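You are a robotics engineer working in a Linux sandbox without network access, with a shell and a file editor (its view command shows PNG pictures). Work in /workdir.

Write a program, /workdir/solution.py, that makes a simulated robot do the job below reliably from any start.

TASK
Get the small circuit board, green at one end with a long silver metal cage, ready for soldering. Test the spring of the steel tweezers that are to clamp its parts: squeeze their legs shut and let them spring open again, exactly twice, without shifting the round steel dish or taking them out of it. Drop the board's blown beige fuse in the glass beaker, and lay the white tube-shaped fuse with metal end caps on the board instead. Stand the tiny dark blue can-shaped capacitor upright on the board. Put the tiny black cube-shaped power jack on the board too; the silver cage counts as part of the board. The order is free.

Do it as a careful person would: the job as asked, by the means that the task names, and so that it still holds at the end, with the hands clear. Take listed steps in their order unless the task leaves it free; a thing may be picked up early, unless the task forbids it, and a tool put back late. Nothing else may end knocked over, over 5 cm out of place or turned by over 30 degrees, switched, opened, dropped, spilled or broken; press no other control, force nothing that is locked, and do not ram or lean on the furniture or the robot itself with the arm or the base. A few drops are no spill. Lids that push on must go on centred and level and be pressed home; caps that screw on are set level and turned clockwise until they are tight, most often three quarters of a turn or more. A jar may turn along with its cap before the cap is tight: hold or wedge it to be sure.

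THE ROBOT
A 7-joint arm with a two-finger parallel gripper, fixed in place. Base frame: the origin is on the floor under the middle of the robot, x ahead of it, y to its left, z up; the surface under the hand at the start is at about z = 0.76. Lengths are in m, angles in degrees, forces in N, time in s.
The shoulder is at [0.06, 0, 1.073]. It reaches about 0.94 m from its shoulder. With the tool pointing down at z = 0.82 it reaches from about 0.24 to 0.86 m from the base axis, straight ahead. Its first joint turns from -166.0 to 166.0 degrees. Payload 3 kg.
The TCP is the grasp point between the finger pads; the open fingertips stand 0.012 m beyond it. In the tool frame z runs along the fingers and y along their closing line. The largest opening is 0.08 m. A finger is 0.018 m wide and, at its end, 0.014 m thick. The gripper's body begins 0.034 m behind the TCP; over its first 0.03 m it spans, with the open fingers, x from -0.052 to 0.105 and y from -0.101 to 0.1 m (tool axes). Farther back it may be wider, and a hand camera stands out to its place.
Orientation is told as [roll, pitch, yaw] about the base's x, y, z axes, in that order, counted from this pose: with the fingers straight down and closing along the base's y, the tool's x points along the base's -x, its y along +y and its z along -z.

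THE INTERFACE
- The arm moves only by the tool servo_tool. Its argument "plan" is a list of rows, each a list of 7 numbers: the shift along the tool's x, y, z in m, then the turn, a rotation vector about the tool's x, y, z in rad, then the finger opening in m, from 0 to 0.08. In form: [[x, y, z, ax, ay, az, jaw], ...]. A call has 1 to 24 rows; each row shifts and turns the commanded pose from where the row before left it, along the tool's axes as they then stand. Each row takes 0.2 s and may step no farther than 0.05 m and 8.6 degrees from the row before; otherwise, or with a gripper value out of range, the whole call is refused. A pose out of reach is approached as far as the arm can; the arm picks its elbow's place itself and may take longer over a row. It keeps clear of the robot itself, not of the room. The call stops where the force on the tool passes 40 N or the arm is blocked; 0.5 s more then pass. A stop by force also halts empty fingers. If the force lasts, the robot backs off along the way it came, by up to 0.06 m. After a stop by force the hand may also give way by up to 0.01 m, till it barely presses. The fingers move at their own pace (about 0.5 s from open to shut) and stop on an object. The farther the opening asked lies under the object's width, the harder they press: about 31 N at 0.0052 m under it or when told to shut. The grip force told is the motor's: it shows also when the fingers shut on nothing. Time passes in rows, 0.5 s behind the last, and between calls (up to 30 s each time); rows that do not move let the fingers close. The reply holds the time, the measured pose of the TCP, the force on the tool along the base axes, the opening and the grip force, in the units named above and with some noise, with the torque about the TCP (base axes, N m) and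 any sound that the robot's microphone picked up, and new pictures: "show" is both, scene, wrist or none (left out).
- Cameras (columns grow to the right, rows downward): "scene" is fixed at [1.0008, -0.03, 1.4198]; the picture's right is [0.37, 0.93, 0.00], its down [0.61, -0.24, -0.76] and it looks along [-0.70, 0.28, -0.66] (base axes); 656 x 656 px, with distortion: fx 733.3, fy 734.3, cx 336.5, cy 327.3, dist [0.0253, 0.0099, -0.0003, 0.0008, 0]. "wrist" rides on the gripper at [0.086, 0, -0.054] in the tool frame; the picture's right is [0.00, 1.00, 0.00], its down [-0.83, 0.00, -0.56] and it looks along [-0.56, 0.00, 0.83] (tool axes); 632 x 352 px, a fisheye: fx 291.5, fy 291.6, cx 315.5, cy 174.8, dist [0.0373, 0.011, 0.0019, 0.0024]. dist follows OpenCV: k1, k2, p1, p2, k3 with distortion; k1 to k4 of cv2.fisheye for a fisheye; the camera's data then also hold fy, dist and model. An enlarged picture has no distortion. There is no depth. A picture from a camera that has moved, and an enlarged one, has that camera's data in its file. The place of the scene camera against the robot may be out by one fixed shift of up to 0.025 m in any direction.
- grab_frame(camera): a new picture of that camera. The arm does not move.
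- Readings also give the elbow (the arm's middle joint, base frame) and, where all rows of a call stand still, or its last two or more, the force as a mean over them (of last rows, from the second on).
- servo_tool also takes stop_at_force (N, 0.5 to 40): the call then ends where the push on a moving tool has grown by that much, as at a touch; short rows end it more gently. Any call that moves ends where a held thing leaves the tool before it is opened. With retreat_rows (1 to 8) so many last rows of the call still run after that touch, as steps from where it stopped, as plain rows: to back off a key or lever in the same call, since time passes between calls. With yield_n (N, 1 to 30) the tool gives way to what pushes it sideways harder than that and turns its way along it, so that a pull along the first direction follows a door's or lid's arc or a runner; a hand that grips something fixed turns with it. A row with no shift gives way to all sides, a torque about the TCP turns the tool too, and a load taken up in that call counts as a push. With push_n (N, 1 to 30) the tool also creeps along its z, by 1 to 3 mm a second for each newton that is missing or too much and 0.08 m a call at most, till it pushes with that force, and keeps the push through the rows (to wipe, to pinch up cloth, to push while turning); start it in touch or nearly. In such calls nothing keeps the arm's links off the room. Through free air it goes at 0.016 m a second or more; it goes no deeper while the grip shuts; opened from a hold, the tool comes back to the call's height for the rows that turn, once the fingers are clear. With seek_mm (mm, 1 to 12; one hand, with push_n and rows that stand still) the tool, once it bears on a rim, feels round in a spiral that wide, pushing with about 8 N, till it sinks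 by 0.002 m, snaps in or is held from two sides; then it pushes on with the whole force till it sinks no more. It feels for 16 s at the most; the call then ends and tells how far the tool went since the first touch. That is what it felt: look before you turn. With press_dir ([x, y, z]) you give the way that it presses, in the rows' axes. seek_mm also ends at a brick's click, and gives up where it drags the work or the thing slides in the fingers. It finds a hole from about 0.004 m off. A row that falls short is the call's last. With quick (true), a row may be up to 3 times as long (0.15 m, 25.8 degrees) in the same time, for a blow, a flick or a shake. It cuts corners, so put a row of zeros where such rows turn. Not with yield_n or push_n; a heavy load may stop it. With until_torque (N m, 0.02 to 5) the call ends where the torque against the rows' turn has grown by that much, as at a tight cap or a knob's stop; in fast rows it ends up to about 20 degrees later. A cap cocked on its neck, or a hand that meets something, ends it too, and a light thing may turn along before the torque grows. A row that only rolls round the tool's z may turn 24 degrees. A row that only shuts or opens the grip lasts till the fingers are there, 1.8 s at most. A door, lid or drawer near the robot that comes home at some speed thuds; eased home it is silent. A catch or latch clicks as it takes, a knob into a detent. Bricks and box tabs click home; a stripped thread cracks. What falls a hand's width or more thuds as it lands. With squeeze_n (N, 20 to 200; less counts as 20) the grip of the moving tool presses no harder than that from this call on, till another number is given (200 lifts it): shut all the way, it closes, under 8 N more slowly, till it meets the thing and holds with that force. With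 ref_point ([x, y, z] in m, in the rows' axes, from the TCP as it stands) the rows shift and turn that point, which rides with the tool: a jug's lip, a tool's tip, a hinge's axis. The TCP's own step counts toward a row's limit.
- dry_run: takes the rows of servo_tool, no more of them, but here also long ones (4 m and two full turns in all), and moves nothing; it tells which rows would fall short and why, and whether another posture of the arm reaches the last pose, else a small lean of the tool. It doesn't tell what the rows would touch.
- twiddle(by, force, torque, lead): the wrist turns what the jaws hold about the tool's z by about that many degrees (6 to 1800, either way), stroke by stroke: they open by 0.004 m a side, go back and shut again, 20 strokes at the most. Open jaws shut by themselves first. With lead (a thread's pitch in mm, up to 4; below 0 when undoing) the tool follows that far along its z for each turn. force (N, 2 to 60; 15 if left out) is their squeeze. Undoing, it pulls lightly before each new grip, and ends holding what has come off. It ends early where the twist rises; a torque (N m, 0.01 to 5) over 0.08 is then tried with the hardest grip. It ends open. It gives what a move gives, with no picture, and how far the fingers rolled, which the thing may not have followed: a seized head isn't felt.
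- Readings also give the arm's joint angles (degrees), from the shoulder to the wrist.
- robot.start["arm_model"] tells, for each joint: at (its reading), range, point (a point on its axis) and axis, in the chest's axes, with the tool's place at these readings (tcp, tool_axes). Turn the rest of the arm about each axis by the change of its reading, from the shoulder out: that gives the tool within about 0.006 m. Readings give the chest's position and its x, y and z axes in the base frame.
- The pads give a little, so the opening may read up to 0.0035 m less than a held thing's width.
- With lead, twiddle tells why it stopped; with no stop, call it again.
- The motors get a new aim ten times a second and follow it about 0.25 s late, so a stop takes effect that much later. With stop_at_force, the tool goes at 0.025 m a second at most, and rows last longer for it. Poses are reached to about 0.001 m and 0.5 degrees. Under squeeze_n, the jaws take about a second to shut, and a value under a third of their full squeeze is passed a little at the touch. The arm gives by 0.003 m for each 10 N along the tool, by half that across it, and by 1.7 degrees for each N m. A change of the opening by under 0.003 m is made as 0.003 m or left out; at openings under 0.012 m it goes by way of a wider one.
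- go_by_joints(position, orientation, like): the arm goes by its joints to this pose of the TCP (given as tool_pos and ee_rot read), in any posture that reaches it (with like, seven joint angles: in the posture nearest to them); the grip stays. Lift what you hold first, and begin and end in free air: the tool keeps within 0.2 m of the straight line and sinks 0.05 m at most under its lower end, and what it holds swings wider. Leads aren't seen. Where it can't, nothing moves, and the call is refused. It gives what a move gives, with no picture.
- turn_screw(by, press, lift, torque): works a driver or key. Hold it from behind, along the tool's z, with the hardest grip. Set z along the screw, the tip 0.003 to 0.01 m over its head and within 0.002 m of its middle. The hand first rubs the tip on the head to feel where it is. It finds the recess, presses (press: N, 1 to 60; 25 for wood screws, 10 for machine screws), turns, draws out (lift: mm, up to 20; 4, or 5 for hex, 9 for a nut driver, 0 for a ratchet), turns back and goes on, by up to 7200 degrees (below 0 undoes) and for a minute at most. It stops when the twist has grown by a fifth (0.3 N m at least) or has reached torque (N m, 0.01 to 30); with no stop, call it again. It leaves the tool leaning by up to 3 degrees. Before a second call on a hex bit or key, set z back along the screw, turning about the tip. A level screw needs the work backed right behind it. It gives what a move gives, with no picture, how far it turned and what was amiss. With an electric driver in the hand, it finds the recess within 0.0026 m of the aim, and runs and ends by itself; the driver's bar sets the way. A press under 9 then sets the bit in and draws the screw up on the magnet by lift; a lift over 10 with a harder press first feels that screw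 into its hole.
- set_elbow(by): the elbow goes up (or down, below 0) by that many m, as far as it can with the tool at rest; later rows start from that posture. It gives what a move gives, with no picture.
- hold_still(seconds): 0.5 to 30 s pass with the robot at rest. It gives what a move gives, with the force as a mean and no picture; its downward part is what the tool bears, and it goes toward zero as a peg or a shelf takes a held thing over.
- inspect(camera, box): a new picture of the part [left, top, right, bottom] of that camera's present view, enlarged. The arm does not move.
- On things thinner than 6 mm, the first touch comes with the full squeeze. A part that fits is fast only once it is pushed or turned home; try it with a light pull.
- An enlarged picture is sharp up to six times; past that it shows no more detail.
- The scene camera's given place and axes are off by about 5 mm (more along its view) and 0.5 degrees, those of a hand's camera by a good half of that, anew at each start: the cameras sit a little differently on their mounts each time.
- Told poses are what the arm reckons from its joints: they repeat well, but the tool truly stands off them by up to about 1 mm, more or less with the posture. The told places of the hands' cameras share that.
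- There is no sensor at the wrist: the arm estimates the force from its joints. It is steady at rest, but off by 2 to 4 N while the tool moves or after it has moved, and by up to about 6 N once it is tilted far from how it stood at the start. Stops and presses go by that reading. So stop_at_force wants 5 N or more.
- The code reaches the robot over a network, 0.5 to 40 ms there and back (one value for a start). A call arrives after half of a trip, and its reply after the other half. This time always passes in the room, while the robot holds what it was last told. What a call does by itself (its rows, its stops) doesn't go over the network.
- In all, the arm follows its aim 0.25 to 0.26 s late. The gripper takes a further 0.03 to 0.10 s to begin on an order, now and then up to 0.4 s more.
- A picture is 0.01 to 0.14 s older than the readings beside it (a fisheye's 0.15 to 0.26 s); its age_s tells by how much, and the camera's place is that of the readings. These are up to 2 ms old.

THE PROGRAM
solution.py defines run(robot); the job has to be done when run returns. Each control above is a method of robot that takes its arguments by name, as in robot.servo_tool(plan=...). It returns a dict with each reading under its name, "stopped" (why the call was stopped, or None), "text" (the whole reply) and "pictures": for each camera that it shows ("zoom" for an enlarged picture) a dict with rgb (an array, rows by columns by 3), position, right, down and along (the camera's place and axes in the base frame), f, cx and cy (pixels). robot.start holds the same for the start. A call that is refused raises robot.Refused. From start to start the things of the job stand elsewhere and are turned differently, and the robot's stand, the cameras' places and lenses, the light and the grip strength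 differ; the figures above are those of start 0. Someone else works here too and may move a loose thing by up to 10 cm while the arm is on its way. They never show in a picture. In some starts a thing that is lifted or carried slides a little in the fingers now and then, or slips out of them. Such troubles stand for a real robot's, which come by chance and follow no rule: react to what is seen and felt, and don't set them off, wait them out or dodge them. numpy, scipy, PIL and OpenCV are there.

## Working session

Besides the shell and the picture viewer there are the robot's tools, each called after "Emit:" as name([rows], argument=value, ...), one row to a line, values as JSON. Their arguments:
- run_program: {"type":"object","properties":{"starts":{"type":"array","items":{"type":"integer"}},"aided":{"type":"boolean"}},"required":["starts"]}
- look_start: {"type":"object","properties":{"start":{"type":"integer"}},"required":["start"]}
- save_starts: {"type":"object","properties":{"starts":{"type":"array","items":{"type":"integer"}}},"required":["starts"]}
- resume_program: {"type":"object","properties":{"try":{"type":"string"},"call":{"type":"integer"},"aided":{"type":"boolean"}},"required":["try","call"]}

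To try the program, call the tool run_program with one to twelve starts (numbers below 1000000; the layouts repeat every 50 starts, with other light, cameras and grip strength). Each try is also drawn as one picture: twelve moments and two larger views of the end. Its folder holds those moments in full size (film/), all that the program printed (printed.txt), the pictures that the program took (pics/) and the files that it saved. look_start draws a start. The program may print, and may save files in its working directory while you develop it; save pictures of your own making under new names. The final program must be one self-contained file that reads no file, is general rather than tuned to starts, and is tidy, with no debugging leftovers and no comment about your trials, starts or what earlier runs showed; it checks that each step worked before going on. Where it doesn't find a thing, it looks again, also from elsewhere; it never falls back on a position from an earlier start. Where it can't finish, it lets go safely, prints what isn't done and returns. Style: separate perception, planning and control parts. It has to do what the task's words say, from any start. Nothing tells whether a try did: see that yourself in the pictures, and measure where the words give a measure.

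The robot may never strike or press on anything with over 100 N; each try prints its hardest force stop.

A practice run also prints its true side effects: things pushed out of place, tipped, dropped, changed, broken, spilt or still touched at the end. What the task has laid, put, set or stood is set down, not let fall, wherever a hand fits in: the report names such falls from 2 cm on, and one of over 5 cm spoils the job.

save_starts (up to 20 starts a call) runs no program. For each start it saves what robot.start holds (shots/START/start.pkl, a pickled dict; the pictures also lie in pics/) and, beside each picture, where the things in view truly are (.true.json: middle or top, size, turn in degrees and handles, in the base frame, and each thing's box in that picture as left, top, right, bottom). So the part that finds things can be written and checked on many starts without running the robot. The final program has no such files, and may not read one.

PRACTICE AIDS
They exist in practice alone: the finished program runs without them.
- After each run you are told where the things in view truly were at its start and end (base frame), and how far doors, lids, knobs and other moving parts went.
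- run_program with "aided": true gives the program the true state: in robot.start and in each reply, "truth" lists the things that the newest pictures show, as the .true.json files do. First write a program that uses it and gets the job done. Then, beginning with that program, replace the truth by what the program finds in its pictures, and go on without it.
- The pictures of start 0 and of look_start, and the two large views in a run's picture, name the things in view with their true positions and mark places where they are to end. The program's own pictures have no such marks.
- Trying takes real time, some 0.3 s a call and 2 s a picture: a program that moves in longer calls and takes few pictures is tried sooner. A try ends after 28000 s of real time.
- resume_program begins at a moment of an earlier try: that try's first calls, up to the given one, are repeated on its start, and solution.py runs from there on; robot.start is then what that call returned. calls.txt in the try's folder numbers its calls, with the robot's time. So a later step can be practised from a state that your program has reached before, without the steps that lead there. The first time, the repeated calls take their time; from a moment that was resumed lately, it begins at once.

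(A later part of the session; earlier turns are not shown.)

Emit:
run_program(starts=[507,523,524,531,540,517,502,511,528,535,543,546])

```text
start 507: the program ran to its end; ended at 648 s after 306 calls; force stops 0; side effects: none; picture: runs/042_start507/film.png
truly, at the start (base frame, m): tweezers leg middle [0.502, -0.287, 0.778], turned to -0.0 degrees (shut 0.0, open 5.0); beige ceramic fuse middle [0.528, 0.04, 0.769], turned -90.0 degrees; small glass beaker middle [0.447, -0.005, 0.788], turned -45.0 degrees; blue capacitor middle [0.639, -0.141, 0.77], turned -95.0 degrees; card slot board middle [0.528, 0.02, 0.763], turned -90.0 degrees; white ceramic fuse middle [0.713, -0.263, 0.763], turned -54.0 degrees; spare power jack middle [0.453, -0.155, 0.765], turned -21.0 degrees; grey penlight cell middle [0.648, 0.01, 0.767], turned 4.0 degrees; steel tweezers middle [0.508, -0.289, 0.778], turned -92.0 degrees; blue penlight cell middle [0.648, 0.08, 0.767], turned -10.0 degrees; power resistor middle [0.648, -0.23, 0.765], turned -80.0 degrees; steel parts dish middle [0.508, -0.3, 0.781], turned -90.0 degrees; coin cell middle [0.608, 0.14, 0.762], turned -90.0 degrees; supply volts knob middle [0.823, -0.205, 0.826], turned to 0.0 degrees (shut 0.0, open 270.0); spare processor chip middle [0.653, 0.165, 0.762], turned -84.0 degrees; soldering iron cord middle [0.797, 0.0, 0.766]
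truly, at the end (base frame, m): tweezers leg middle [0.502, -0.286, 0.778], turned to -0.0 degrees (shut 0.0, open 5.0); beige ceramic fuse middle [0.45, -0.009, 0.772], turned -180.0 degrees; small glass beaker middle [0.447, -0.005, 0.788], turned -45.0 degrees; blue capacitor middle [0.523, 0.02, 0.776], turned -19.0 degrees; card slot board middle [0.528, 0.02, 0.763], turned -90.0 degrees; white ceramic fuse middle [0.525, 0.046, 0.769], turned -1.0 degrees; spare power jack middle [0.528, 0.068, 0.771], turned -15.0 degrees; grey penlight cell middle [0.648, 0.01, 0.767], turned 4.0 degrees; blue penlight cell middle [0.648, 0.08, 0.767], turned -10.0 degrees; coin cell middle [0.608, 0.14, 0.762], turned -90.0 degrees; spare processor chip middle [0.653, 0.165, 0.762], turned -84.0 degrees
truly, parts that move: tweezers leg turns from 0 (shut) to 5 (open) degrees: -0 at the start, -0 to 5.3 on the way, -0 at the end; supply volts knob turns from 0 (shut) to 270 (open) degrees: 0 at the start, 0 to 0 on the way, 0 at the end; multimeter dial turns from 0 (shut) to 144 (open) degrees: 0 at the start, 0 to 0 on the way, 0 at the end; brush slider slides from 0 (shut) to 19 (open) mm: 0 at the start, 0 to 0 on the way, 0 at the end; solder station heat knob turns from 0 (shut) to 180 (open) degrees: 0 at the start, 0 to 0 on the way, 0 at the end; supply current limit knob turns from 0 (shut) to 270 (open) degrees: 0 at the start, 0 to 0 on the way, 0 at the end; supply power switch turns from 0 (shut) to 40 (open) degrees: -0 at the start, -0 to -0 on the way, -0 at the end; top left parts cabinet drawer slides from 0 (shut) to 125 (open) mm: 0 at the start, 0 to 0 on the way, 0 at the end
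The board is ready for soldering.

start 523: the program ran to its end; ended at 733 s after 329 calls; force stops 0; side effects: none; picture: runs/042_start523/film.png
truly, at the start (base frame, m): tweezers leg middle [0.591, 0.179, 0.778], turned to -0.0 degrees (shut 0.0, open 5.0); beige ceramic fuse middle [0.378, 0.428, 0.769], turned -45.0 degrees; small glass beaker middle [0.326, 0.508, 0.788], turned -168.0 degrees; blue capacitor middle [0.719, 0.401, 0.77], turned -170.0 degrees; card slot board middle [0.392, 0.414, 0.763], turned -45.0 degrees; white ceramic fuse middle [0.699, 0.222, 0.763], turned -21.0 degrees; spare power jack middle [0.344, 0.388, 0.765], turned 43.0 degrees; steel tweezers middle [0.597, 0.181, 0.778], turned -47.0 degrees; steel parts dish middle [0.605, 0.174, 0.781], turned -45.0 degrees; power resistor middle [0.654, 0.322, 0.765], turned -35.0 degrees
truly, at the end (base frame, m): tweezers leg middle [0.591, 0.179, 0.778], turned to -0.0 degrees (shut 0.0, open 5.0); beige ceramic fuse middle [0.33, 0.501, 0.772], turned -144.0 degrees; small glass beaker middle [0.326, 0.508, 0.788], turned -168.0 degrees; blue capacitor middle [0.391, 0.412, 0.776], turned -170.0 degrees; card slot board middle [0.392, 0.414, 0.763], turned -45.0 degrees; white ceramic fuse middle [0.372, 0.432, 0.769], turned -15.0 degrees; spare power jack middle [0.358, 0.453, 0.771], turned 90.0 degrees; steel tweezers middle [0.597, 0.182, 0.778], turned -48.0 degrees; steel parts dish middle [0.605, 0.174, 0.781], turned -46.0 degrees
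truly, parts that move: tweezers leg turns from 0 (shut) to 5 (open) degrees: -0 at the start, -0 to 5.3 on the way, -0 at the end; solder station heat knob turns from 0 (shut) to 180 (open) degrees: 0 at the start, 0 to 0 on the way, 0 at the end; supply volts knob turns from 0 (shut) to 270 (open) degrees: 0 at the start, 0 to 0 on the way, 0 at the end; supply current limit knob turns from 0 (shut) to 270 (open) degrees: 0 at the start, 0 to 0 on the way, 0 at the end; supply power switch turns from 0 (shut) to 40 (open) degrees: -0 at the start, -0 to -0 on the way, -0 at the end; top left parts cabinet drawer slides from 0 (shut) to 125 (open) mm: 0 at the start, 0 to 0 on the way, 0 at the end
Lost sight of the capacitor; looking again.
The board is ready for soldering.

start 524: the program ran to its end; ended at 727 s after 341 calls; force stops 0; side effects: none; picture: runs/042_start524/film.png
truly, at the start (base frame, m): tweezers leg middle [0.524, 0.175, 0.778], turned to -0.0 degrees (shut 0.0, open 5.0); beige ceramic fuse middle [0.311, 0.424, 0.769], turned -45.0 degrees; small glass beaker middle [0.266, 0.355, 0.788], turned -18.0 degrees; blue capacitor middle [0.505, 0.286, 0.77], turned -27.0 degrees; card slot board middle [0.325, 0.41, 0.763], turned -45.0 degrees; white ceramic fuse middle [0.527, 0.418, 0.763], turned -28.0 degrees; spare power jack middle [0.437, 0.262, 0.765], turned 97.0 degrees; grey penlight cell middle [0.417, 0.488, 0.767], turned 49.0 degrees; blue penlight cell middle [0.368, 0.538, 0.767], turned 35.0 degrees; coin cell middle [0.297, 0.552, 0.762], turned -45.0 degrees; spare processor chip middle [0.311, 0.601, 0.762], turned -39.0 degrees; soldering iron cord middle [0.528, 0.528, 0.766]; black test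 probe middle [0.238, 0.675, 0.765], turned -136.0 degrees; solder station heat knob middle [0.498, 0.687, 0.788], turned to 0.0 degrees (shut 0.0, open 180.0); power resistor middle [0.587, 0.318, 0.765], turned -35.0 degrees; red test probe middle [0.214, 0.7, 0.765], turned -136.0 degrees
truly, at the end (base frame, m): tweezers leg middle [0.524, 0.175, 0.778], turned to -0.0 degrees (shut 0.0, open 5.0); small glass beaker middle [0.266, 0.355, 0.788], turned -18.0 degrees; blue capacitor middle [0.327, 0.414, 0.776], turned 23.0 degrees; card slot board middle [0.326, 0.41, 0.763], turned -45.0 degrees; white ceramic fuse middle [0.295, 0.435, 0.769], turned 29.0 degrees; spare power jack middle [0.305, 0.416, 0.771], turned 104.0 degrees; steel tweezers middle [0.529, 0.177, 0.778], turned -48.0 degrees; steel parts dish middle [0.537, 0.17, 0.781], turned -45.0 degrees; power resistor middle [0.587, 0.318, 0.765], turned -35.0 degrees
truly, parts that move: tweezers leg turns from 0 (shut) to 5 (open) degrees: -0 at the start, -0 to 5.3 on the way, -0 at the end; solder station heat knob turns from 0 (shut) to 180 (open) degrees: 0 at the start, 0 to 0 on the way, 0 at the end; supply volts knob turns from 0 (shut) to 270 (open) degrees: 0 at the start, 0 to 0 on the way, 0 at the end; supply current limit knob turns from 0 (shut) to 270 (open) degrees: 0 at the start, 0 to 0 on the way, 0 at the end; supply power switch turns from 0 (shut) to 40 (open) degrees: -0 at the start, -0 to -0 on the way, -0 at the end
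Trouble in move_part: the jaws did not close on the white fuse
The board is ready for soldering.

start 531: the program ran to its end; ended at 681 s after 312 calls; force stops 0; side effects: none; picture: runs/042_start531/film.png
truly, at the start (base frame, m): tweezers leg middle [0.66, 0.04, 0.778], turned to -0.0 degrees (shut 0.0, open 5.0); beige ceramic fuse middle [0.447, 0.289, 0.769], turned -45.0 degrees; small glass beaker middle [0.417, 0.218, 0.788], turned 46.0 degrees; blue capacitor middle [0.518, 0.357, 0.77], turned 45.0 degrees; card slot board middle [0.461, 0.275, 0.763], turned -45.0 degrees; white ceramic fuse middle [0.64, 0.384, 0.763], turned 120.0 degrees; spare power jack middle [0.395, 0.043, 0.765], turned 173.0 degrees; coin cell middle [0.433, 0.416, 0.762], turned -45.0 degrees; blue penlight cell middle [0.503, 0.402, 0.767], turned 35.0 degrees; grey penlight cell middle [0.553, 0.353, 0.767], turned 49.0 degrees; spare processor chip middle [0.447, 0.465, 0.762], turned -39.0 degrees; soldering iron cord middle [0.564, 0.493, 0.766]; supply volts knob middle [0.727, 0.366, 0.826], turned to 0.0 degrees (shut 0.0, open 270.0)
truly, at the end (base frame, m): tweezers leg middle [0.66, 0.04, 0.778], turned to -0.0 degrees (shut 0.0, open 5.0); beige ceramic fuse middle [0.42, 0.211, 0.772], turned -155.0 degrees; small glass beaker middle [0.417, 0.218, 0.788], turned 46.0 degrees; blue capacitor middle [0.458, 0.273, 0.776], turned 134.0 degrees; card slot board middle [0.461, 0.274, 0.763], turned -45.0 degrees; white ceramic fuse middle [0.441, 0.291, 0.769], turned 30.0 degrees; spare power jack middle [0.425, 0.306, 0.771], turned -60.0 degrees; grey penlight cell middle [0.553, 0.353, 0.767], turned 49.0 degrees; blue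 penlight cell middle [0.503, 0.402, 0.767], turned 35.0 degrees; coin cell middle [0.433, 0.416, 0.762], turned -45.0 degrees; spare processor chip middle [0.447, 0.465, 0.762], turned -39.0 degrees
truly, parts that move: tweezers leg turns from 0 (shut) to 5 (open) degrees: -0 at the start, -0 to 5.3 on the way, -0 at the end; supply volts knob turns from 0 (shut) to 270 (open) degrees: 0 at the start, 0 to 0 on the way, 0 at the end; multimeter dial turns from 0 (shut) to 144 (open) degrees: 0 at the start, 0 to 0 on the way, 0 at the end; solder station heat knob turns from 0 (shut) to 180 (open) degrees: 0 at the start, 0 to 0 on the way, 0 at the end; supply current limit knob turns from 0 (shut) to 270 (open) degrees: 0 at the start, 0 to 0 on the way, 0 at the end; supply power switch turns from 0 (shut) to 40 (open) degrees: -0 at the start, -0 to -0 on the way, -0 at the end
The board is ready for soldering.

start 540: the program ran to its end; ended at 1101 s after 544 calls; force stops 0; side effects: none; picture: runs/042_start540/film.png
truly, at the start (base frame, m): tweezers leg middle [0.453, 0.263, 0.778], turned to -0.0 degrees (shut 0.0, open 5.0); beige ceramic fuse middle [0.478, 0.59, 0.769], turned -90.0 degrees; small glass beaker middle [0.381, 0.62, 0.788], turned -84.0 degrees; blue capacitor middle [0.634, 0.522, 0.77], turned 146.0 degrees; card slot board middle [0.478, 0.57, 0.763], turned -90.0 degrees; white ceramic fuse middle [0.664, 0.475, 0.763], turned 52.0 degrees; spare power jack middle [0.315, 0.476, 0.765], turned 158.0 degrees
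truly, at the end (base frame, m): tweezers leg middle [0.452, 0.263, 0.778], turned to -0.0 degrees (shut 0.0, open 5.0); beige ceramic fuse middle [0.381, 0.616, 0.772], turned -118.0 degrees; small glass beaker middle [0.381, 0.62, 0.788], turned -84.0 degrees; blue capacitor middle [0.475, 0.574, 0.776], turned -102.0 degrees; card slot board middle [0.479, 0.57, 0.763], turned -90.0 degrees; white ceramic fuse middle [0.476, 0.597, 0.769], turned 180.0 degrees; spare power jack middle [0.483, 0.623, 0.771], turned 135.0 degrees; steel tweezers middle [0.458, 0.261, 0.778], turned -93.0 degrees; steel parts dish middle [0.458, 0.25, 0.781], turned -91.0 degrees; power resistor middle [0.598, 0.32, 0.765], turned -80.0 degrees
truly, parts that move: tweezers leg turns from 0 (shut) to 5 (open) degrees: -0 at the start, -0 to 5.3 on the way, -0 at the end; supply volts knob turns from 0 (shut) to 270 (open) degrees: 0 at the start, 0 to 0 on the way, 0 at the end; supply current limit knob turns from 0 (shut) to 270 (open) degrees: 0 at the start, 0 to 0 on the way, 0 at the end; supply power switch turns from 0 (shut) to 40 (open) degrees: -0 at the start, -0 to -0 on the way, -0 at the end; middle left parts cabinet drawer slides from 0 (shut) to 125 (open) mm: 0 at the start, 0 to 0 on the way, 0 at the end; middle right parts cabinet drawer slides from 0 (shut) to 125 (open) mm: 0 at the start, 0 to 0 on the way, 0 at the end; bottom left parts cabinet drawer slides from 0 (shut) to 125 (open) mm: 0 at the start, 0 to 0 on the way, 0 at the end; bottom right parts cabinet drawer slides from 0 (shut) to 125 (open) mm: 0 at the start, 0 to 0 on the way, 0 at the end
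Trouble in move_part: stopped in row 10: the held thing left the tool; the commanded pose is now the measured one
Lost sight of the capacitor; looking again.
Trouble in move_part: stopped in row 12: the held thing left the tool; the commanded pose is now the measured one
Trouble in move_part: the capacitor is not to be seen where it was let go
The board is ready for soldering.

start 517: the program ran to its end; ended at 695 s after 310 calls; force stops 0; side effects: none; picture: runs/042_start517/film.png
truly, at the start (base frame, m): tweezers leg middle [0.513, 0.186, 0.778], turned to -0.0 degrees (shut 0.0, open 5.0); beige ceramic fuse middle [0.301, 0.435, 0.769], turned -45.0 degrees; small glass beaker middle [0.271, 0.329, 0.788], turned -150.0 degrees; blue capacitor middle [0.655, 0.373, 0.77], turned -125.0 degrees; card slot board middle [0.315, 0.421, 0.763], turned -45.0 degrees; white ceramic fuse middle [0.564, 0.39, 0.763], turned -12.0 degrees; spare power jack middle [0.348, 0.112, 0.765], turned 118.0 degrees; steel tweezers middle [0.519, 0.188, 0.778], turned -47.0 degrees; steel parts dish middle [0.527, 0.18, 0.781], turned -45.0 degrees; power resistor middle [0.576, 0.329, 0.765], turned -35.0 degrees
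truly, at the end (base frame, m): tweezers leg middle [0.513, 0.186, 0.778], turned to -0.0 degrees (shut 0.0, open 5.0); beige ceramic fuse middle [0.271, 0.328, 0.772], turned -135.0 degrees; small glass beaker middle [0.271, 0.329, 0.788], turned -150.0 degrees; blue capacitor middle [0.307, 0.421, 0.776], turned -170.0 degrees; card slot board middle [0.315, 0.421, 0.763], turned -45.0 degrees; white ceramic fuse middle [0.294, 0.437, 0.769], turned 45.0 degrees; spare power jack middle [0.279, 0.453, 0.771], turned -150.0 degrees; steel tweezers middle [0.519, 0.188, 0.778], turned -48.0 degrees; steel parts dish middle [0.527, 0.18, 0.781], turned -45.0 degrees; power resistor middle [0.576, 0.329, 0.765], turned -35.0 degrees
truly, parts that move: tweezers leg turns from 0 (shut) to 5 (open) degrees: -0 at the start, -0 to 5.3 on the way, -0 at the end; supply volts knob turns from 0 (shut) to 270 (open) degrees: 0 at the start, 0 to 0 on the way, 0 at the end; supply power switch turns from 0 (shut) to 40 (open) degrees: -0 at the start, -0 to -0 on the way, -0 at the end; supply current limit knob turns from 0 (shut) to 270 (open) degrees: 0 at the start, 0 to 0 on the way, 0 at the end; solder station heat knob turns from 0 (shut) to 180 (open) degrees: 0 at the start, 0 to 0 on the way, 0 at the end
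The board is ready for soldering.

start 502: the program ran to its end; ended at 721 s after 338 calls; force stops 0; side effects: none; picture: runs/042_start502/film.png
truly, at the start (base frame, m): tweezers leg middle [0.544, -0.224, 0.778], turned to -0.0 degrees (shut 0.0, open 5.0); beige ceramic fuse middle [0.57, 0.103, 0.769], turned -90.0 degrees; small glass beaker middle [0.375, 0.088, 0.788], turned 83.0 degrees; blue capacitor middle [0.747, -0.134, 0.77], turned 47.0 degrees; card slot board middle [0.57, 0.083, 0.763], turned -90.0 degrees; white ceramic fuse middle [0.816, 0.136, 0.763], turned 105.0 degrees; spare power jack middle [0.448, -0.156, 0.765], turned -46.0 degrees; steel tweezers middle [0.55, -0.226, 0.778], turned -92.0 degrees; steel parts dish middle [0.55, -0.237, 0.781], turned -90.0 degrees; power resistor middle [0.69, -0.167, 0.765], turned -80.0 degrees
truly, at the end (base frame, m): tweezers leg middle [0.545, -0.223, 0.778], turned to -0.0 degrees (shut 0.0, open 5.0); beige ceramic fuse middle [0.372, 0.096, 0.772], turned -161.0 degrees; small glass beaker middle [0.375, 0.088, 0.788], turned 83.0 degrees; blue capacitor middle [0.567, 0.088, 0.776], turned 147.0 degrees; card slot board middle [0.57, 0.083, 0.763], turned -90.0 degrees; white ceramic fuse middle [0.566, 0.108, 0.769], turned -180.0 degrees; spare power jack middle [0.567, 0.13, 0.771], turned 75.0 degrees; grey penlight cell middle [0.69, 0.073, 0.767], turned 4.0 degrees; blue penlight cell middle [0.69, 0.143, 0.767], turned -10.0 degrees; coin cell middle [0.65, 0.203, 0.762], turned -90.0 degrees; steel tweezers middle [0.55, -0.226, 0.778], turned -93.0 degrees
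truly, parts that move: tweezers leg turns from 0 (shut) to 5 (open) degrees: -0 at the start, -0 to 5.3 on the way, -0 at the end; multimeter dial turns from 0 (shut) to 144 (open) degrees: 0 at the start, 0 to 0 on the way, 0 at the end; brush slider slides from 0 (shut) to 19 (open) mm: 0 at the start, 0 to 0 on the way, 0 at the end; solder station heat knob turns from 0 (shut) to 180 (open) degrees: 0 at the start, 0 to 0 on the way, 0 at the end; supply volts knob turns from 0 (shut) to 270 (open) degrees: 0 at the start, 0 to 0 on the way, 0 at the end; supply current limit knob turns from 0 (shut) to 270 (open) degrees: 0 at the start, 0 to 0 on the way, 0 at the end; supply power switch turns from 0 (shut) to 40 (open) degrees: -0 at the start, -0 to -0 on the way, -0 at the end
Lost sight of the power jack; looking again.
The board is ready for soldering.

start 511: the program ran to its end; ended at 675 s after 310 calls; force stops 0; side effects: none; picture: runs/042_start511/film.png
truly, at the start (base frame, m): tweezers leg middle [0.482, 0.288, 0.778], turned to -0.0 degrees (shut 0.0, open 5.0); beige ceramic fuse middle [0.269, 0.537, 0.769], turned -45.0 degrees; small glass beaker middle [0.28, 0.345, 0.788], turned -109.0 degrees; blue capacitor middle [0.494, 0.455, 0.77], turned 112.0 degrees; card slot board middle [0.284, 0.523, 0.763], turned -45.0 degrees; white ceramic fuse middle [0.452, 0.68, 0.763], turned -12.0 degrees; spare power jack middle [0.19, 0.392, 0.765], turned 110.0 degrees; steel tweezers middle [0.488, 0.29, 0.778], turned -47.0 degrees; steel parts dish middle [0.496, 0.282, 0.781], turned -45.0 degrees; power resistor middle [0.545, 0.431, 0.765], turned -35.0 degrees; grey penlight cell middle [0.376, 0.6,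 0.767], turned 49.0 degrees; blue penlight cell middle [0.326, 0.65, 0.767], turned 35.0 degrees; soldering iron cord middle [0.528, 0.599, 0.766]; supply volts knob middle [0.691, 0.472, 0.826], turned to 0.0 degrees (shut 0.0, open 270.0); coin cell middle [0.255, 0.664, 0.762], turned -45.0 degrees
truly, at the end (base frame, m): tweezers leg middle [0.482, 0.288, 0.778], turned to -0.0 degrees (shut 0.0, open 5.0); beige ceramic fuse middle [0.277, 0.346, 0.772], turned -135.0 degrees; small glass beaker middle [0.28, 0.345, 0.788], turned -109.0 degrees; blue capacitor middle [0.278, 0.524, 0.776], turned -173.0 degrees; card slot board middle [0.284, 0.523, 0.763], turned -45.0 degrees; white ceramic fuse middle [0.262, 0.538, 0.769], turned 45.0 degrees; spare power jack middle [0.248, 0.555, 0.771], turned -135.0 degrees; steel tweezers middle [0.488, 0.29, 0.778], turned -48.0 degrees; steel parts dish middle [0.496, 0.283, 0.781], turned -46.0 degrees; power resistor middle [0.545, 0.431, 0.765], turned -35.0 degrees
truly, parts that move: tweezers leg turns from 0 (shut) to 5 (open) degrees: -0 at the start, -0 to 5.3 on the way, -0 at the end; supply volts knob turns from 0 (shut) to 270 (open) degrees: 0 at the start, 0 to 0 on the way, 0 at the end; multimeter dial turns from 0 (shut) to 144 (open) degrees: 0 at the start, 0 to 0 on the way, 0 at the end; solder station heat knob turns from 0 (shut) to 180 (open) degrees: 0 at the start, 0 to 0 on the way, 0 at the end; supply current limit knob turns from 0 (shut) to 270 (open) degrees: 0 at the start, 0 to 0 on the way, 0 at the end; supply power switch turns from 0 (shut) to 40 (open) degrees: -0 at the start, -0 to -0 on the way, -0 at the end
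The board is ready for soldering.

start 528: the program ran to its end; ended at 691 s after 311 calls; force stops 0; side effects: none; picture: runs/042_start528/film.png
truly, at the start (base frame, m): tweezers leg middle [0.544, -0.209, 0.778], turned to -0.0 degrees (shut 0.0, open 5.0); beige ceramic fuse middle [0.57, 0.118, 0.769], turned -90.0 degrees; small glass beaker middle [0.378, 0.032, 0.788], turned 120.0 degrees; blue capacitor middle [0.678, 0.032, 0.77], turned 106.0 degrees; card slot board middle [0.57, 0.098, 0.763], turned -90.0 degrees; white ceramic fuse middle [0.781, -0.218, 0.763], turned -121.0 degrees; spare power jack middle [0.429, 0.098, 0.765], turned 111.0 degrees; black test lead middle [0.545, 0.409, 0.767]; black test lead plug middle [0.491, 0.494, 0.794], turned -91.0 degrees; coin cell middle [0.65, 0.218, 0.762], turned -90.0 degrees; multimeter dial middle [0.537, 0.495, 0.79], turned to 0.0 degrees (shut 0.0, open 144.0); red test lead middle [0.565, 0.472, 0.779]; black multimeter middle [0.543, 0.495, 0.775], turned -91.0 degrees; black test probe middle [0.696, 0.309, 0.765], turned 179.0 degrees; spare processor chip middle [0.695, 0.243, 0.762], turned -84.0 degrees; blue penlight cell middle [0.69, 0.158, 0.767], turned -10.0 degrees
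truly, at the end (base frame, m): tweezers leg middle [0.545, -0.209, 0.778], turned to -0.0 degrees (shut 0.0, open 5.0); beige ceramic fuse middle [0.378, 0.028, 0.772], turned 178.0 degrees; small glass beaker middle [0.378, 0.032, 0.788], turned 120.0 degrees; blue capacitor middle [0.566, 0.102, 0.776], turned 161.0 degrees; card slot board middle [0.57, 0.098, 0.763], turned -90.0 degrees; white ceramic fuse middle [0.568, 0.124, 0.769], turned 150.0 degrees; spare power jack middle [0.567, 0.15, 0.771], turned 150.0 degrees; steel tweezers middle [0.55, -0.211, 0.778], turned -93.0 degrees; steel parts dish middle [0.55, -0.222, 0.781], turned -91.0 degrees; grey penlight cell middle [0.69, 0.088, 0.767], turned 4.0 degrees; power resistor middle [0.69, -0.152, 0.765], turned -80.0 degrees
truly, parts that move: tweezers leg turns from 0 (shut) to 5 (open) degrees: -0 at the start, -0 to 5.3 on the way, -0 at the end; multimeter dial turns from 0 (shut) to 144 (open) degrees: 0 at the start, 0 to 0 on the way, 0 at the end; brush slider slides from 0 (shut) to 19 (open) mm: 0 at the start, 0 to 0 on the way, 0 at the end; supply volts knob turns from 0 (shut) to 270 (open) degrees: 0 at the start, 0 to 0 on the way, 0 at the end; supply power switch turns from 0 (shut) to 40 (open) degrees: -0 at the start, -0 to -0 on the way, -0 at the end; supply current limit knob turns from 0 (shut) to 270 (open) degrees: 0 at the start, 0 to 0 on the way, 0 at the end; solder station heat knob turns from 0 (shut) to 180 (open) degrees: 0 at the start, 0 to 0 on the way, 0 at the end
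The board is ready for soldering.

start 535: the program ran to its end; ended at 693 s after 310 calls; force stops 0; side effects: none; picture: runs/042_start535/film.png
truly, at the start (base frame, m): tweezers leg middle [0.591, 0.109, 0.778], turned to -0.0 degrees (shut 0.0, open 5.0); beige ceramic fuse middle [0.378, 0.358, 0.769], turned -45.0 degrees; small glass beaker middle [0.33, 0.455, 0.788], turned -124.0 degrees; blue capacitor middle [0.596, 0.244, 0.77], turned 37.0 degrees; card slot board middle [0.392, 0.344, 0.763], turned -45.0 degrees; white ceramic fuse middle [0.663, 0.39, 0.763], turned -31.0 degrees; spare power jack middle [0.535, 0.201, 0.765], turned -37.0 degrees; coin cell middle [0.363, 0.485, 0.762], turned -45.0 degrees; spare processor chip middle [0.378, 0.535, 0.762], turned -39.0 degrees; blue penlight cell middle [0.434, 0.471, 0.767], turned 35.0 degrees; grey penlight cell middle [0.484, 0.422, 0.767], turned 49.0 degrees; soldering iron cord middle [0.528, 0.528, 0.766]; black test probe middle [0.238, 0.675, 0.765], turned -136.0 degrees; red test probe middle [0.214, 0.7, 0.765], turned -136.0 degrees; solder station heat knob middle [0.498, 0.687, 0.788], turned to 0.0 degrees (shut 0.0, open 180.0); memory module middle [0.414, 0.718, 0.761], turned -37.0 degrees
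truly, at the end (base frame, m): tweezers leg middle [0.591, 0.109, 0.778], turned to -0.0 degrees (shut 0.0, open 5.0); beige ceramic fuse middle [0.329, 0.457, 0.772], turned -120.0 degrees; small glass beaker middle [0.33, 0.455, 0.788], turned -124.0 degrees; blue capacitor middle [0.386, 0.345, 0.776], turned 89.0 degrees; card slot board middle [0.392, 0.343, 0.763], turned -45.0 degrees; white ceramic fuse middle [0.37, 0.36, 0.769], turned -179.0 degrees; spare power jack middle [0.353, 0.378, 0.771], turned 90.0 degrees; coin cell middle [0.363, 0.485, 0.762], turned -45.0 degrees; blue penlight cell middle [0.434, 0.471, 0.767], turned 35.0 degrees; grey penlight cell middle [0.484, 0.422, 0.767], turned 49.0 degrees; spare processor chip middle [0.378, 0.535, 0.762], turned -39.0 degrees
truly, parts that move: tweezers leg turns from 0 (shut) to 5 (open) degrees: -0 at the start, -0 to 5.3 on the way, -0 at the end; solder station heat knob turns from 0 (shut) to 180 (open) degrees: 0 at the start, 0 to 0 on the way, 0 at the end; multimeter dial turns from 0 (shut) to 144 (open) degrees: 0 at the start, 0 to 0 on the way, 0 at the end; brush slider slides from 0 (shut) to 19 (open) mm: 0 at the start, 0 to 0 on the way, 0 at the end; supply volts knob turns from 0 (shut) to 270 (open) degrees: 0 at the start, 0 to 0 on the way, 0 at the end; supply current limit knob turns from 0 (shut) to 270 (open) degrees: 0 at the start, 0 to 0 on the way, 0 at the end; supply power switch turns from 0 (shut) to 40 (open) degrees: -0 at the start, -0 to -0 on the way, -0 at the end
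The board is ready for soldering.

start 543: the program ran to its end; ended at 720 s after 340 calls; force stops 0; side effects: none; picture: runs/042_start543/film.png
truly, at the start (base frame, m): tweezers leg middle [0.714, 0.127, 0.778], turned to -0.0 degrees (shut 0.0, open 5.0); beige ceramic fuse middle [0.501, 0.376, 0.769], turned -45.0 degrees; small glass beaker middle [0.322, 0.482, 0.788], turned -70.0 degrees; blue capacitor middle [0.785, 0.307, 0.77], turned 144.0 degrees; card slot board middle [0.515, 0.362, 0.763], turned -45.0 degrees; white ceramic fuse middle [0.829, 0.273, 0.763], turned -177.0 degrees; spare power jack middle [0.477, 0.217, 0.765], turned -37.0 degrees; coin cell middle [0.486, 0.503, 0.762], turned -45.0 degrees; spare processor chip middle [0.501, 0.553, 0.762], turned -39.0 degrees; blue penlight cell middle [0.557, 0.489, 0.767], turned 35.0 degrees; grey penlight cell middle [0.607, 0.44, 0.767], turned 49.0 degrees; soldering iron cord middle [0.564, 0.634, 0.766]
truly, at the end (base frame, m): tweezers leg middle [0.713, 0.127, 0.778], turned to -0.0 degrees (shut 0.0, open 5.0); small glass beaker middle [0.322, 0.482, 0.788], turned -70.0 degrees; blue capacitor middle [0.509, 0.363, 0.776], turned 94.0 degrees; card slot board middle [0.515, 0.362, 0.763], turned -45.0 degrees; white ceramic fuse middle [0.493, 0.378, 0.769], turned 45.0 degrees; spare power jack middle [0.478, 0.391, 0.771], turned -120.0 degrees; coin cell middle [0.486, 0.503, 0.762], turned -45.0 degrees; blue penlight cell middle [0.557, 0.489, 0.767], turned 35.0 degrees
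truly, parts that move: tweezers leg turns from 0 (shut) to 5 (open) degrees: -0 at the start, -0 to 5.3 on the way, -0 at the end; multimeter dial turns from 0 (shut) to 144 (open) degrees: 0 at the start, 0 to 0 on the way, 0 at the end; brush slider slides from 0 (shut) to 19 (open) mm: 0 at the start, 0 to 0 on the way, 0 at the end; supply volts knob turns from 0 (shut) to 270 (open) degrees: 0 at the start, 0 to 0 on the way, 0 at the end; supply current limit knob turns from 0 (shut) to 270 (open) degrees: 0 at the start, 0 to 0 on the way, 0 at the end; supply power switch turns from 0 (shut) to 40 (open) degrees: -0 at the start, -0 to -0 on the way, -0 at the end; top left parts cabinet drawer slides from 0 (shut) to 125 (open) mm: 0 at the start, 0 to 0 on the way, 0 at the end; solder station heat knob turns from 0 (shut) to 180 (open) degrees: 0 at the start, 0 to 0 on the way, 0 at the end
Lost sight of the white fuse; looking again.
The board is ready for soldering.

start 546: the program ran to its end; ended at 668 s after 309 calls; force stops 0; side effects: none; picture: runs/042_start546/film.png
truly, at the start (base frame, m): tweezers leg middle [0.642, 0.057, 0.778], turned to -0.0 degrees (shut 0.0, open 5.0); beige ceramic fuse middle [0.429, 0.306, 0.769], turned -45.0 degrees; small glass beaker middle [0.168, 0.356, 0.788], turned -104.0 degrees; blue capacitor middle [0.789, 0.255, 0.77], turned -87.0 degrees; card slot board middle [0.443, 0.292, 0.763], turned -45.0 degrees; white ceramic fuse middle [0.775, 0.195, 0.763], turned -179.0 degrees; spare power jack middle [0.428, 0.142, 0.765], turned 21.0 degrees; coin cell middle [0.415, 0.433, 0.762], turned -45.0 degrees; spare processor chip middle [0.429, 0.483, 0.762], turned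 -39.0 degrees; blue penlight cell middle [0.486, 0.419, 0.767], turned 35.0 degrees; grey penlight cell middle [0.535, 0.37, 0.767], turned 49.0 degrees
truly, at the end (base frame, m): tweezers leg middle [0.642, 0.057, 0.778], turned to -0.0 degrees (shut 0.0, open 5.0); beige ceramic fuse middle [0.167, 0.354, 0.772], turned 60.0 degrees; small glass beaker middle [0.168, 0.356, 0.788], turned -104.0 degrees; blue capacitor middle [0.437, 0.293, 0.776], turned -136.0 degrees; card slot board middle [0.443, 0.292, 0.763], turned -45.0 degrees; white ceramic fuse middle [0.422, 0.308, 0.769], turned -135.0 degrees; spare power jack middle [0.408, 0.323, 0.771], turned -30.0 degrees; coin cell middle [0.415, 0.433, 0.762], turned -45.0 degrees; blue penlight cell middle [0.486, 0.419, 0.767], turned 35.0 degrees; grey penlight cell middle [0.535, 0.37, 0.767], turned 49.0 degrees; spare processor chip middle [0.429, 0.483, 0.762], turned -39.0 degrees; supply volts knob middle [0.656, 0.437, 0.826], turned to 0.0 degrees (shut 0.0, open 270.0); supply current limit knob middle [0.696, 0.397, 0.826], turned to 0.0 degrees (shut 0.0, open 270.0)
truly, parts that move: tweezers leg turns from 0 (shut) to 5 (open) degrees: -0 at the start, -0 to 5.3 on the way, -0 at the end; multimeter dial turns from 0 (shut) to 144 (open) degrees: 0 at the start, 0 to 0 on the way, 0 at the end; solder station heat knob turns from 0 (shut) to 180 (open) degrees: 0 at the start, 0 to 0 on the way, 0 at the end; supply volts knob turns from 0 (shut) to 270 (open) degrees: 0 at the start, 0 to 0 on the way, 0 at the end; supply current limit knob turns from 0 (shut) to 270 (open) degrees: 0 at the start, 0 to 0 on the way, 0 at the end; supply power switch turns from 0 (shut) to 40 (open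) degrees: -0 at the start, -0 to -0 on the way, -0 at the end; top left parts cabinet drawer slides from 0 (shut) to 125 (open) mm: 0 at the start, 0 to 0 on the way, 0 at the end; middle left parts cabinet drawer slides from 0 (shut) to 125 (open) mm: 0 at the start, 0 to 0 on the way, 0 at the end
The board is ready for soldering.
```

```bash
cd /workdir && R=$(cd runs; ls -d 042_start*); python t27.py $R && cp v/a.png v/beak.png; python t33.py $R && cp v/a.png v/caps.png; cat t27.py t33.py
```

```text
import sys,glob,os,cv2,numpy as np
rows=[]
for run in sys.argv[1:]:
    P=sorted(glob.glob(f'runs/{run}/pics/*zoom*.png'),key=lambda p:int(os.path.basename(p).split('_')[0]))
    tiles=[cv2.resize(cv2.imread(p),(230,230),interpolation=cv2.INTER_AREA) for p in (P[-8],P[-4])]
    cv2.putText(tiles[0],run.split('start')[1],(5,20),0,0.7,(0,0,255),2);rows.append(np.vstack(tiles))
while len(rows)%6: rows.append(rows[0]*0)
cv2.imwrite('v/a.png',np.vstack([np.hstack(rows[i:i+6]) for i in range(0,len(rows),6)]))
import sys,glob,os,json,cv2,numpy as np
import final_v5 as S
def load(p):
    j=json.load(open(p[:-4]+'.json'));j['rgb']=cv2.imread(p)[...,::-1];return S.View(j)
tiles=[]
for run in sys.argv[1:]:
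    P=sorted(glob.glob(f'runs/{run}/pics/*zoom*.png'),key=lambda p:int(os.path.basename(p).split('_')[0]))
    col=[]
    for p in P[-2:]:
        im=cv2.imread(p);h,w=im.shape[:2];c=im[h//2-h//6:h//2+h//6,w//2-w//6:w//2+w//6]
        col.append(cv2.resize(c,(260,260),interpolation=cv2.INTER_CUBIC))
    cv2.putText(col[0],run.split('start')[1],(5,20),0,0.7,(0,0,255),2);tiles.append(np.vstack(col))
while len(tiles)%6: tiles.append(tiles[0]*0)
cv2.imwrite('v/a.png',np.vstack([np.hstack(tiles[i:i+6]) for i in range(0,len(tiles),6)]))
```

View /workdir/v/beak.png

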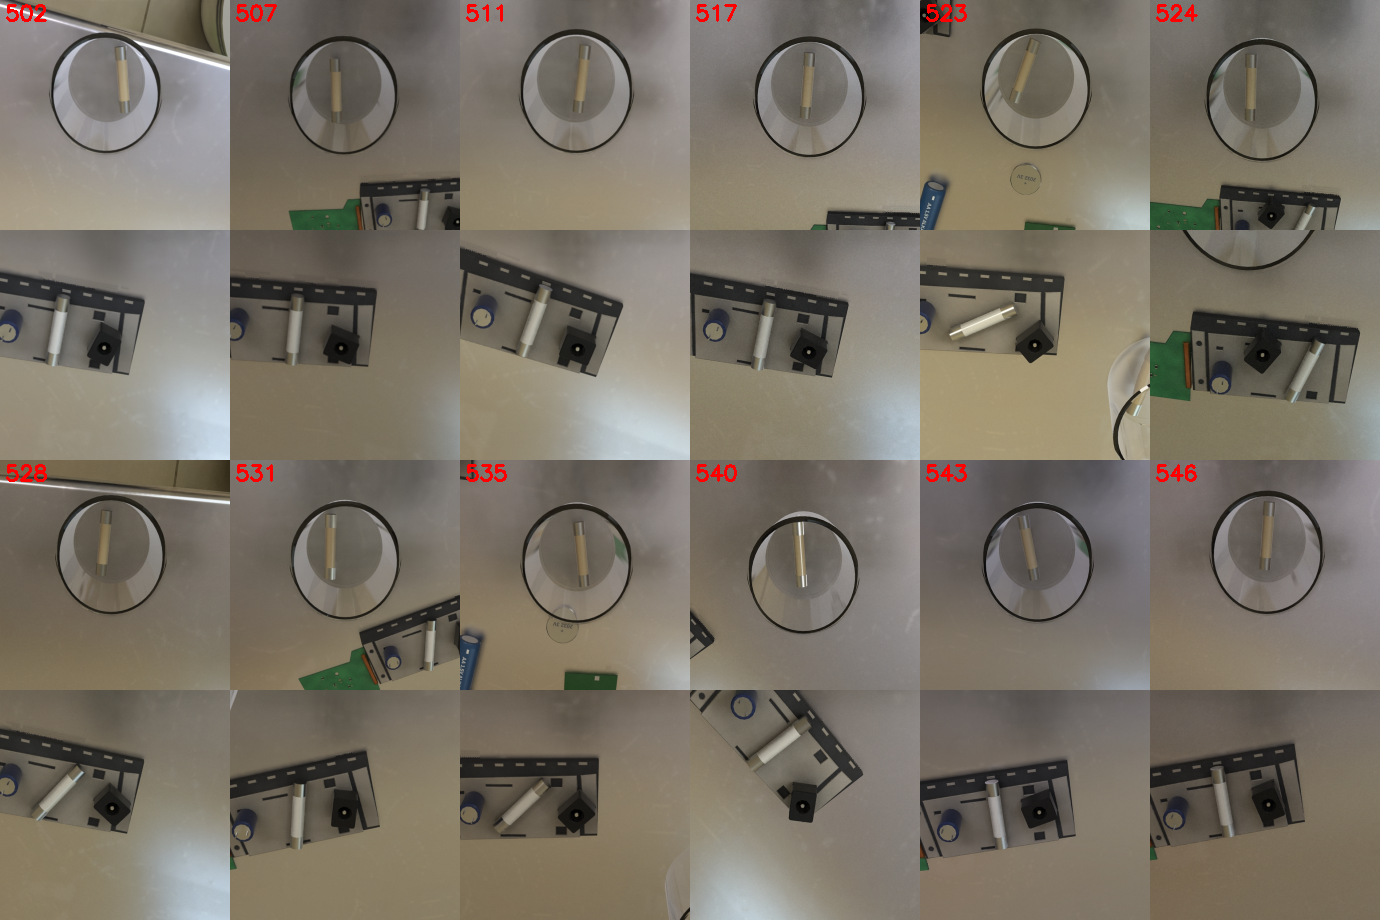

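View /workdir/v/caps.png

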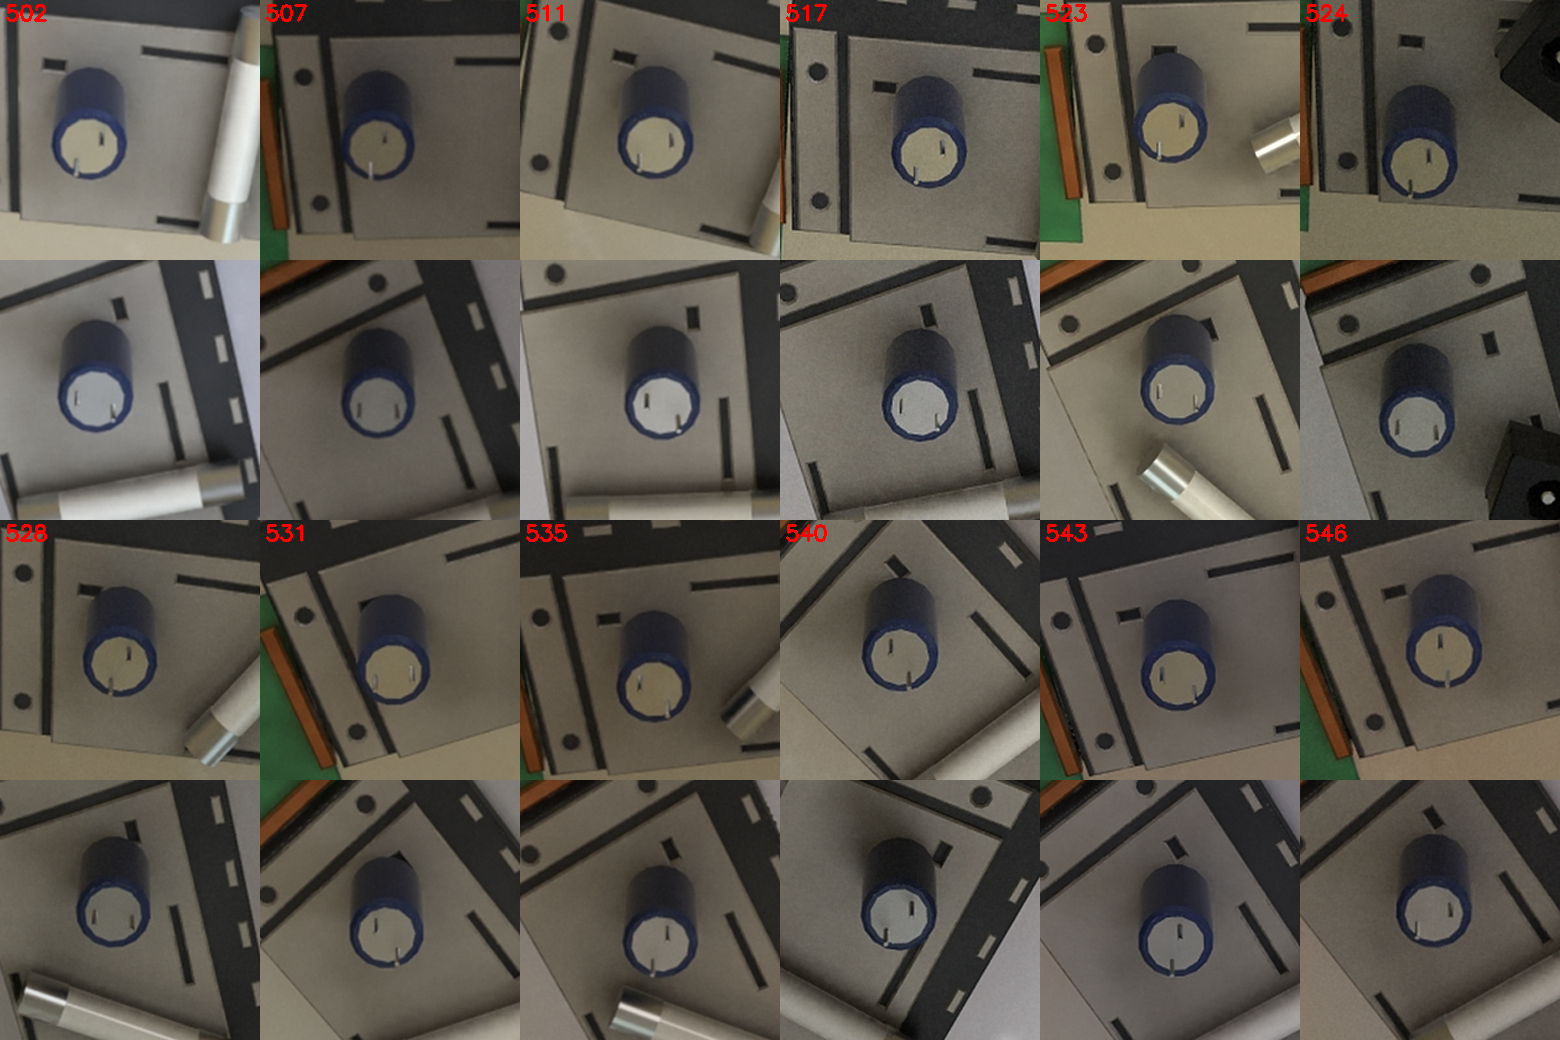

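```bash
cd /workdir && ls runs/042_start540; head -c 1500 runs/042_start540/calls.txt; echo; grep -n -i "held thing\|thud\|click" runs/042_start540/calls.txt | cut -c1-260 | head -30; for r in runs/042_start*; do echo $r $(grep -c -i click $r/calls.txt) $(grep -c "hold_still" $r/calls.txt); done
```

```text
calls.txt
film
film.png
pics
printed.txt
solution.py
1 0.8 s servo_tool
2 6.1 s servo_tool
3 7.0 s servo_tool
4 7.0 s inspect
5 10.3 s servo_tool
6 10.3 s inspect
7 13.7 s servo_tool
8 13.7 s inspect
9 17.0 s servo_tool
10 17.1 s inspect
11 20.8 s servo_tool
12 20.8 s inspect
13 24.5 s servo_tool
14 24.6 s inspect
15 28.3 s servo_tool
16 28.3 s inspect
17 32.0 s servo_tool
18 32.1 s inspect
19 35.8 s servo_tool
20 35.8 s inspect
21 71.1 s servo_tool
22 72.4 s servo_tool
23 72.5 s inspect
24 72.5 s grab_frame
25 74.6 s servo_tool
26 74.6 s inspect
27 76.4 s grab_frame
28 78.6 s servo_tool
29 78.6 s inspect
30 78.6 s grab_frame
31 80.9 s servo_tool
32 80.9 s inspect
33 81.0 s grab_frame
34 93.0 s servo_tool
35 95.1 s servo_tool
36 95.1 s inspect
37 100.1 s servo_tool
38 100.1 s inspect
39 100.1 s inspect
40 105.2 s servo_tool
41 105.2 s inspect
42 105.3 s inspect
43 110.6 s servo_tool
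44 111.3 s servo_tool
45 111.3 s inspect
46 111.4 s inspect
47 116.3 s servo_tool
48 116.3 s inspect
49 116.4 s inspect
50 117.5 s servo_tool
51 136.3 s servo_tool
52 139.4 s servo_tool
53 139.4 s inspect
54 139.4 s grab_frame
55 141.6 s servo_tool
56 141.6 s inspect
57 142.4 s grab_frame
58 144.6 s servo_tool
59 144.6 s inspect
60 144.6 s grab_frame
61 146.9 s servo_tool
62 146.9 s inspect
63 147.0 s grab_frame
64 158.8 s servo_tool
65 158.9 s inspect
66 158.9 s grab_frame
67 161.0 s servo_tool
68 161.0 s inspect
69 165.3 s grab_frame
70 167.4 s servo_tool
71 167.4 s inspect
72 167.5 s grab_frame
73 169.8 s servo_tool
74 169.8 s inspect
75 169.8 s 
runs/042_start502 0 4
runs/042_start507 0 4
runs/042_start511 0 4
runs/042_start517 0 4
runs/042_start523 0 4
runs/042_start524 0 4
runs/042_start528 0 4
runs/042_start531 0 4
runs/042_start535 0 4
runs/042_start540 0 4
runs/042_start543 0 4
runs/042_start546 0 4
```

View /workdir/runs/042_start540/film.png

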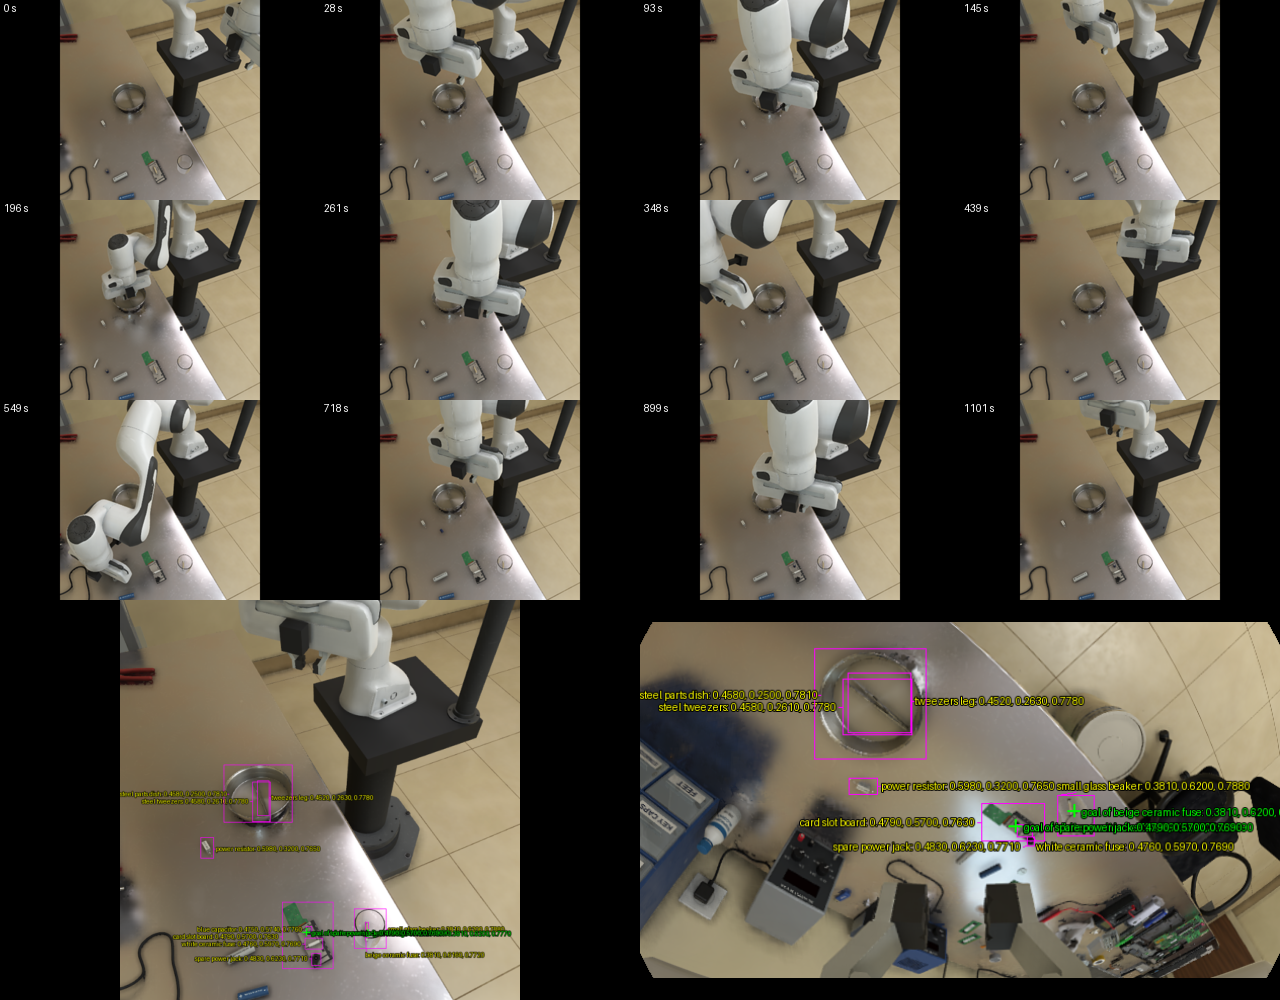

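```bash
cd /workdir && python - <<'E'
import glob,os,cv2,numpy as np
run='042_start540'
P=sorted(glob.glob(f'runs/{run}/pics/*zoom*.png'),key=lambda p:int(os.path.basename(p).split('_')[0]))
print(len(P))
P=P[-125:-14]
P=P[::2]
T=[]
for p in P:
    t=cv2.resize(cv2.imread(p),(190,190),interpolation=cv2.INTER_AREA);cv2.putText(t,os.path.basename(p).split('_')[0],(3,16),0,.55,(0,0,255),2);T.append(t)
while len(T)%8:T.append(T[0]*0)
cv2.imwrite('v/a.png',np.vstack([np.hstack(T[i:i+8]) for i in range(0,len(T),8)]))
E
```

```text
176
```

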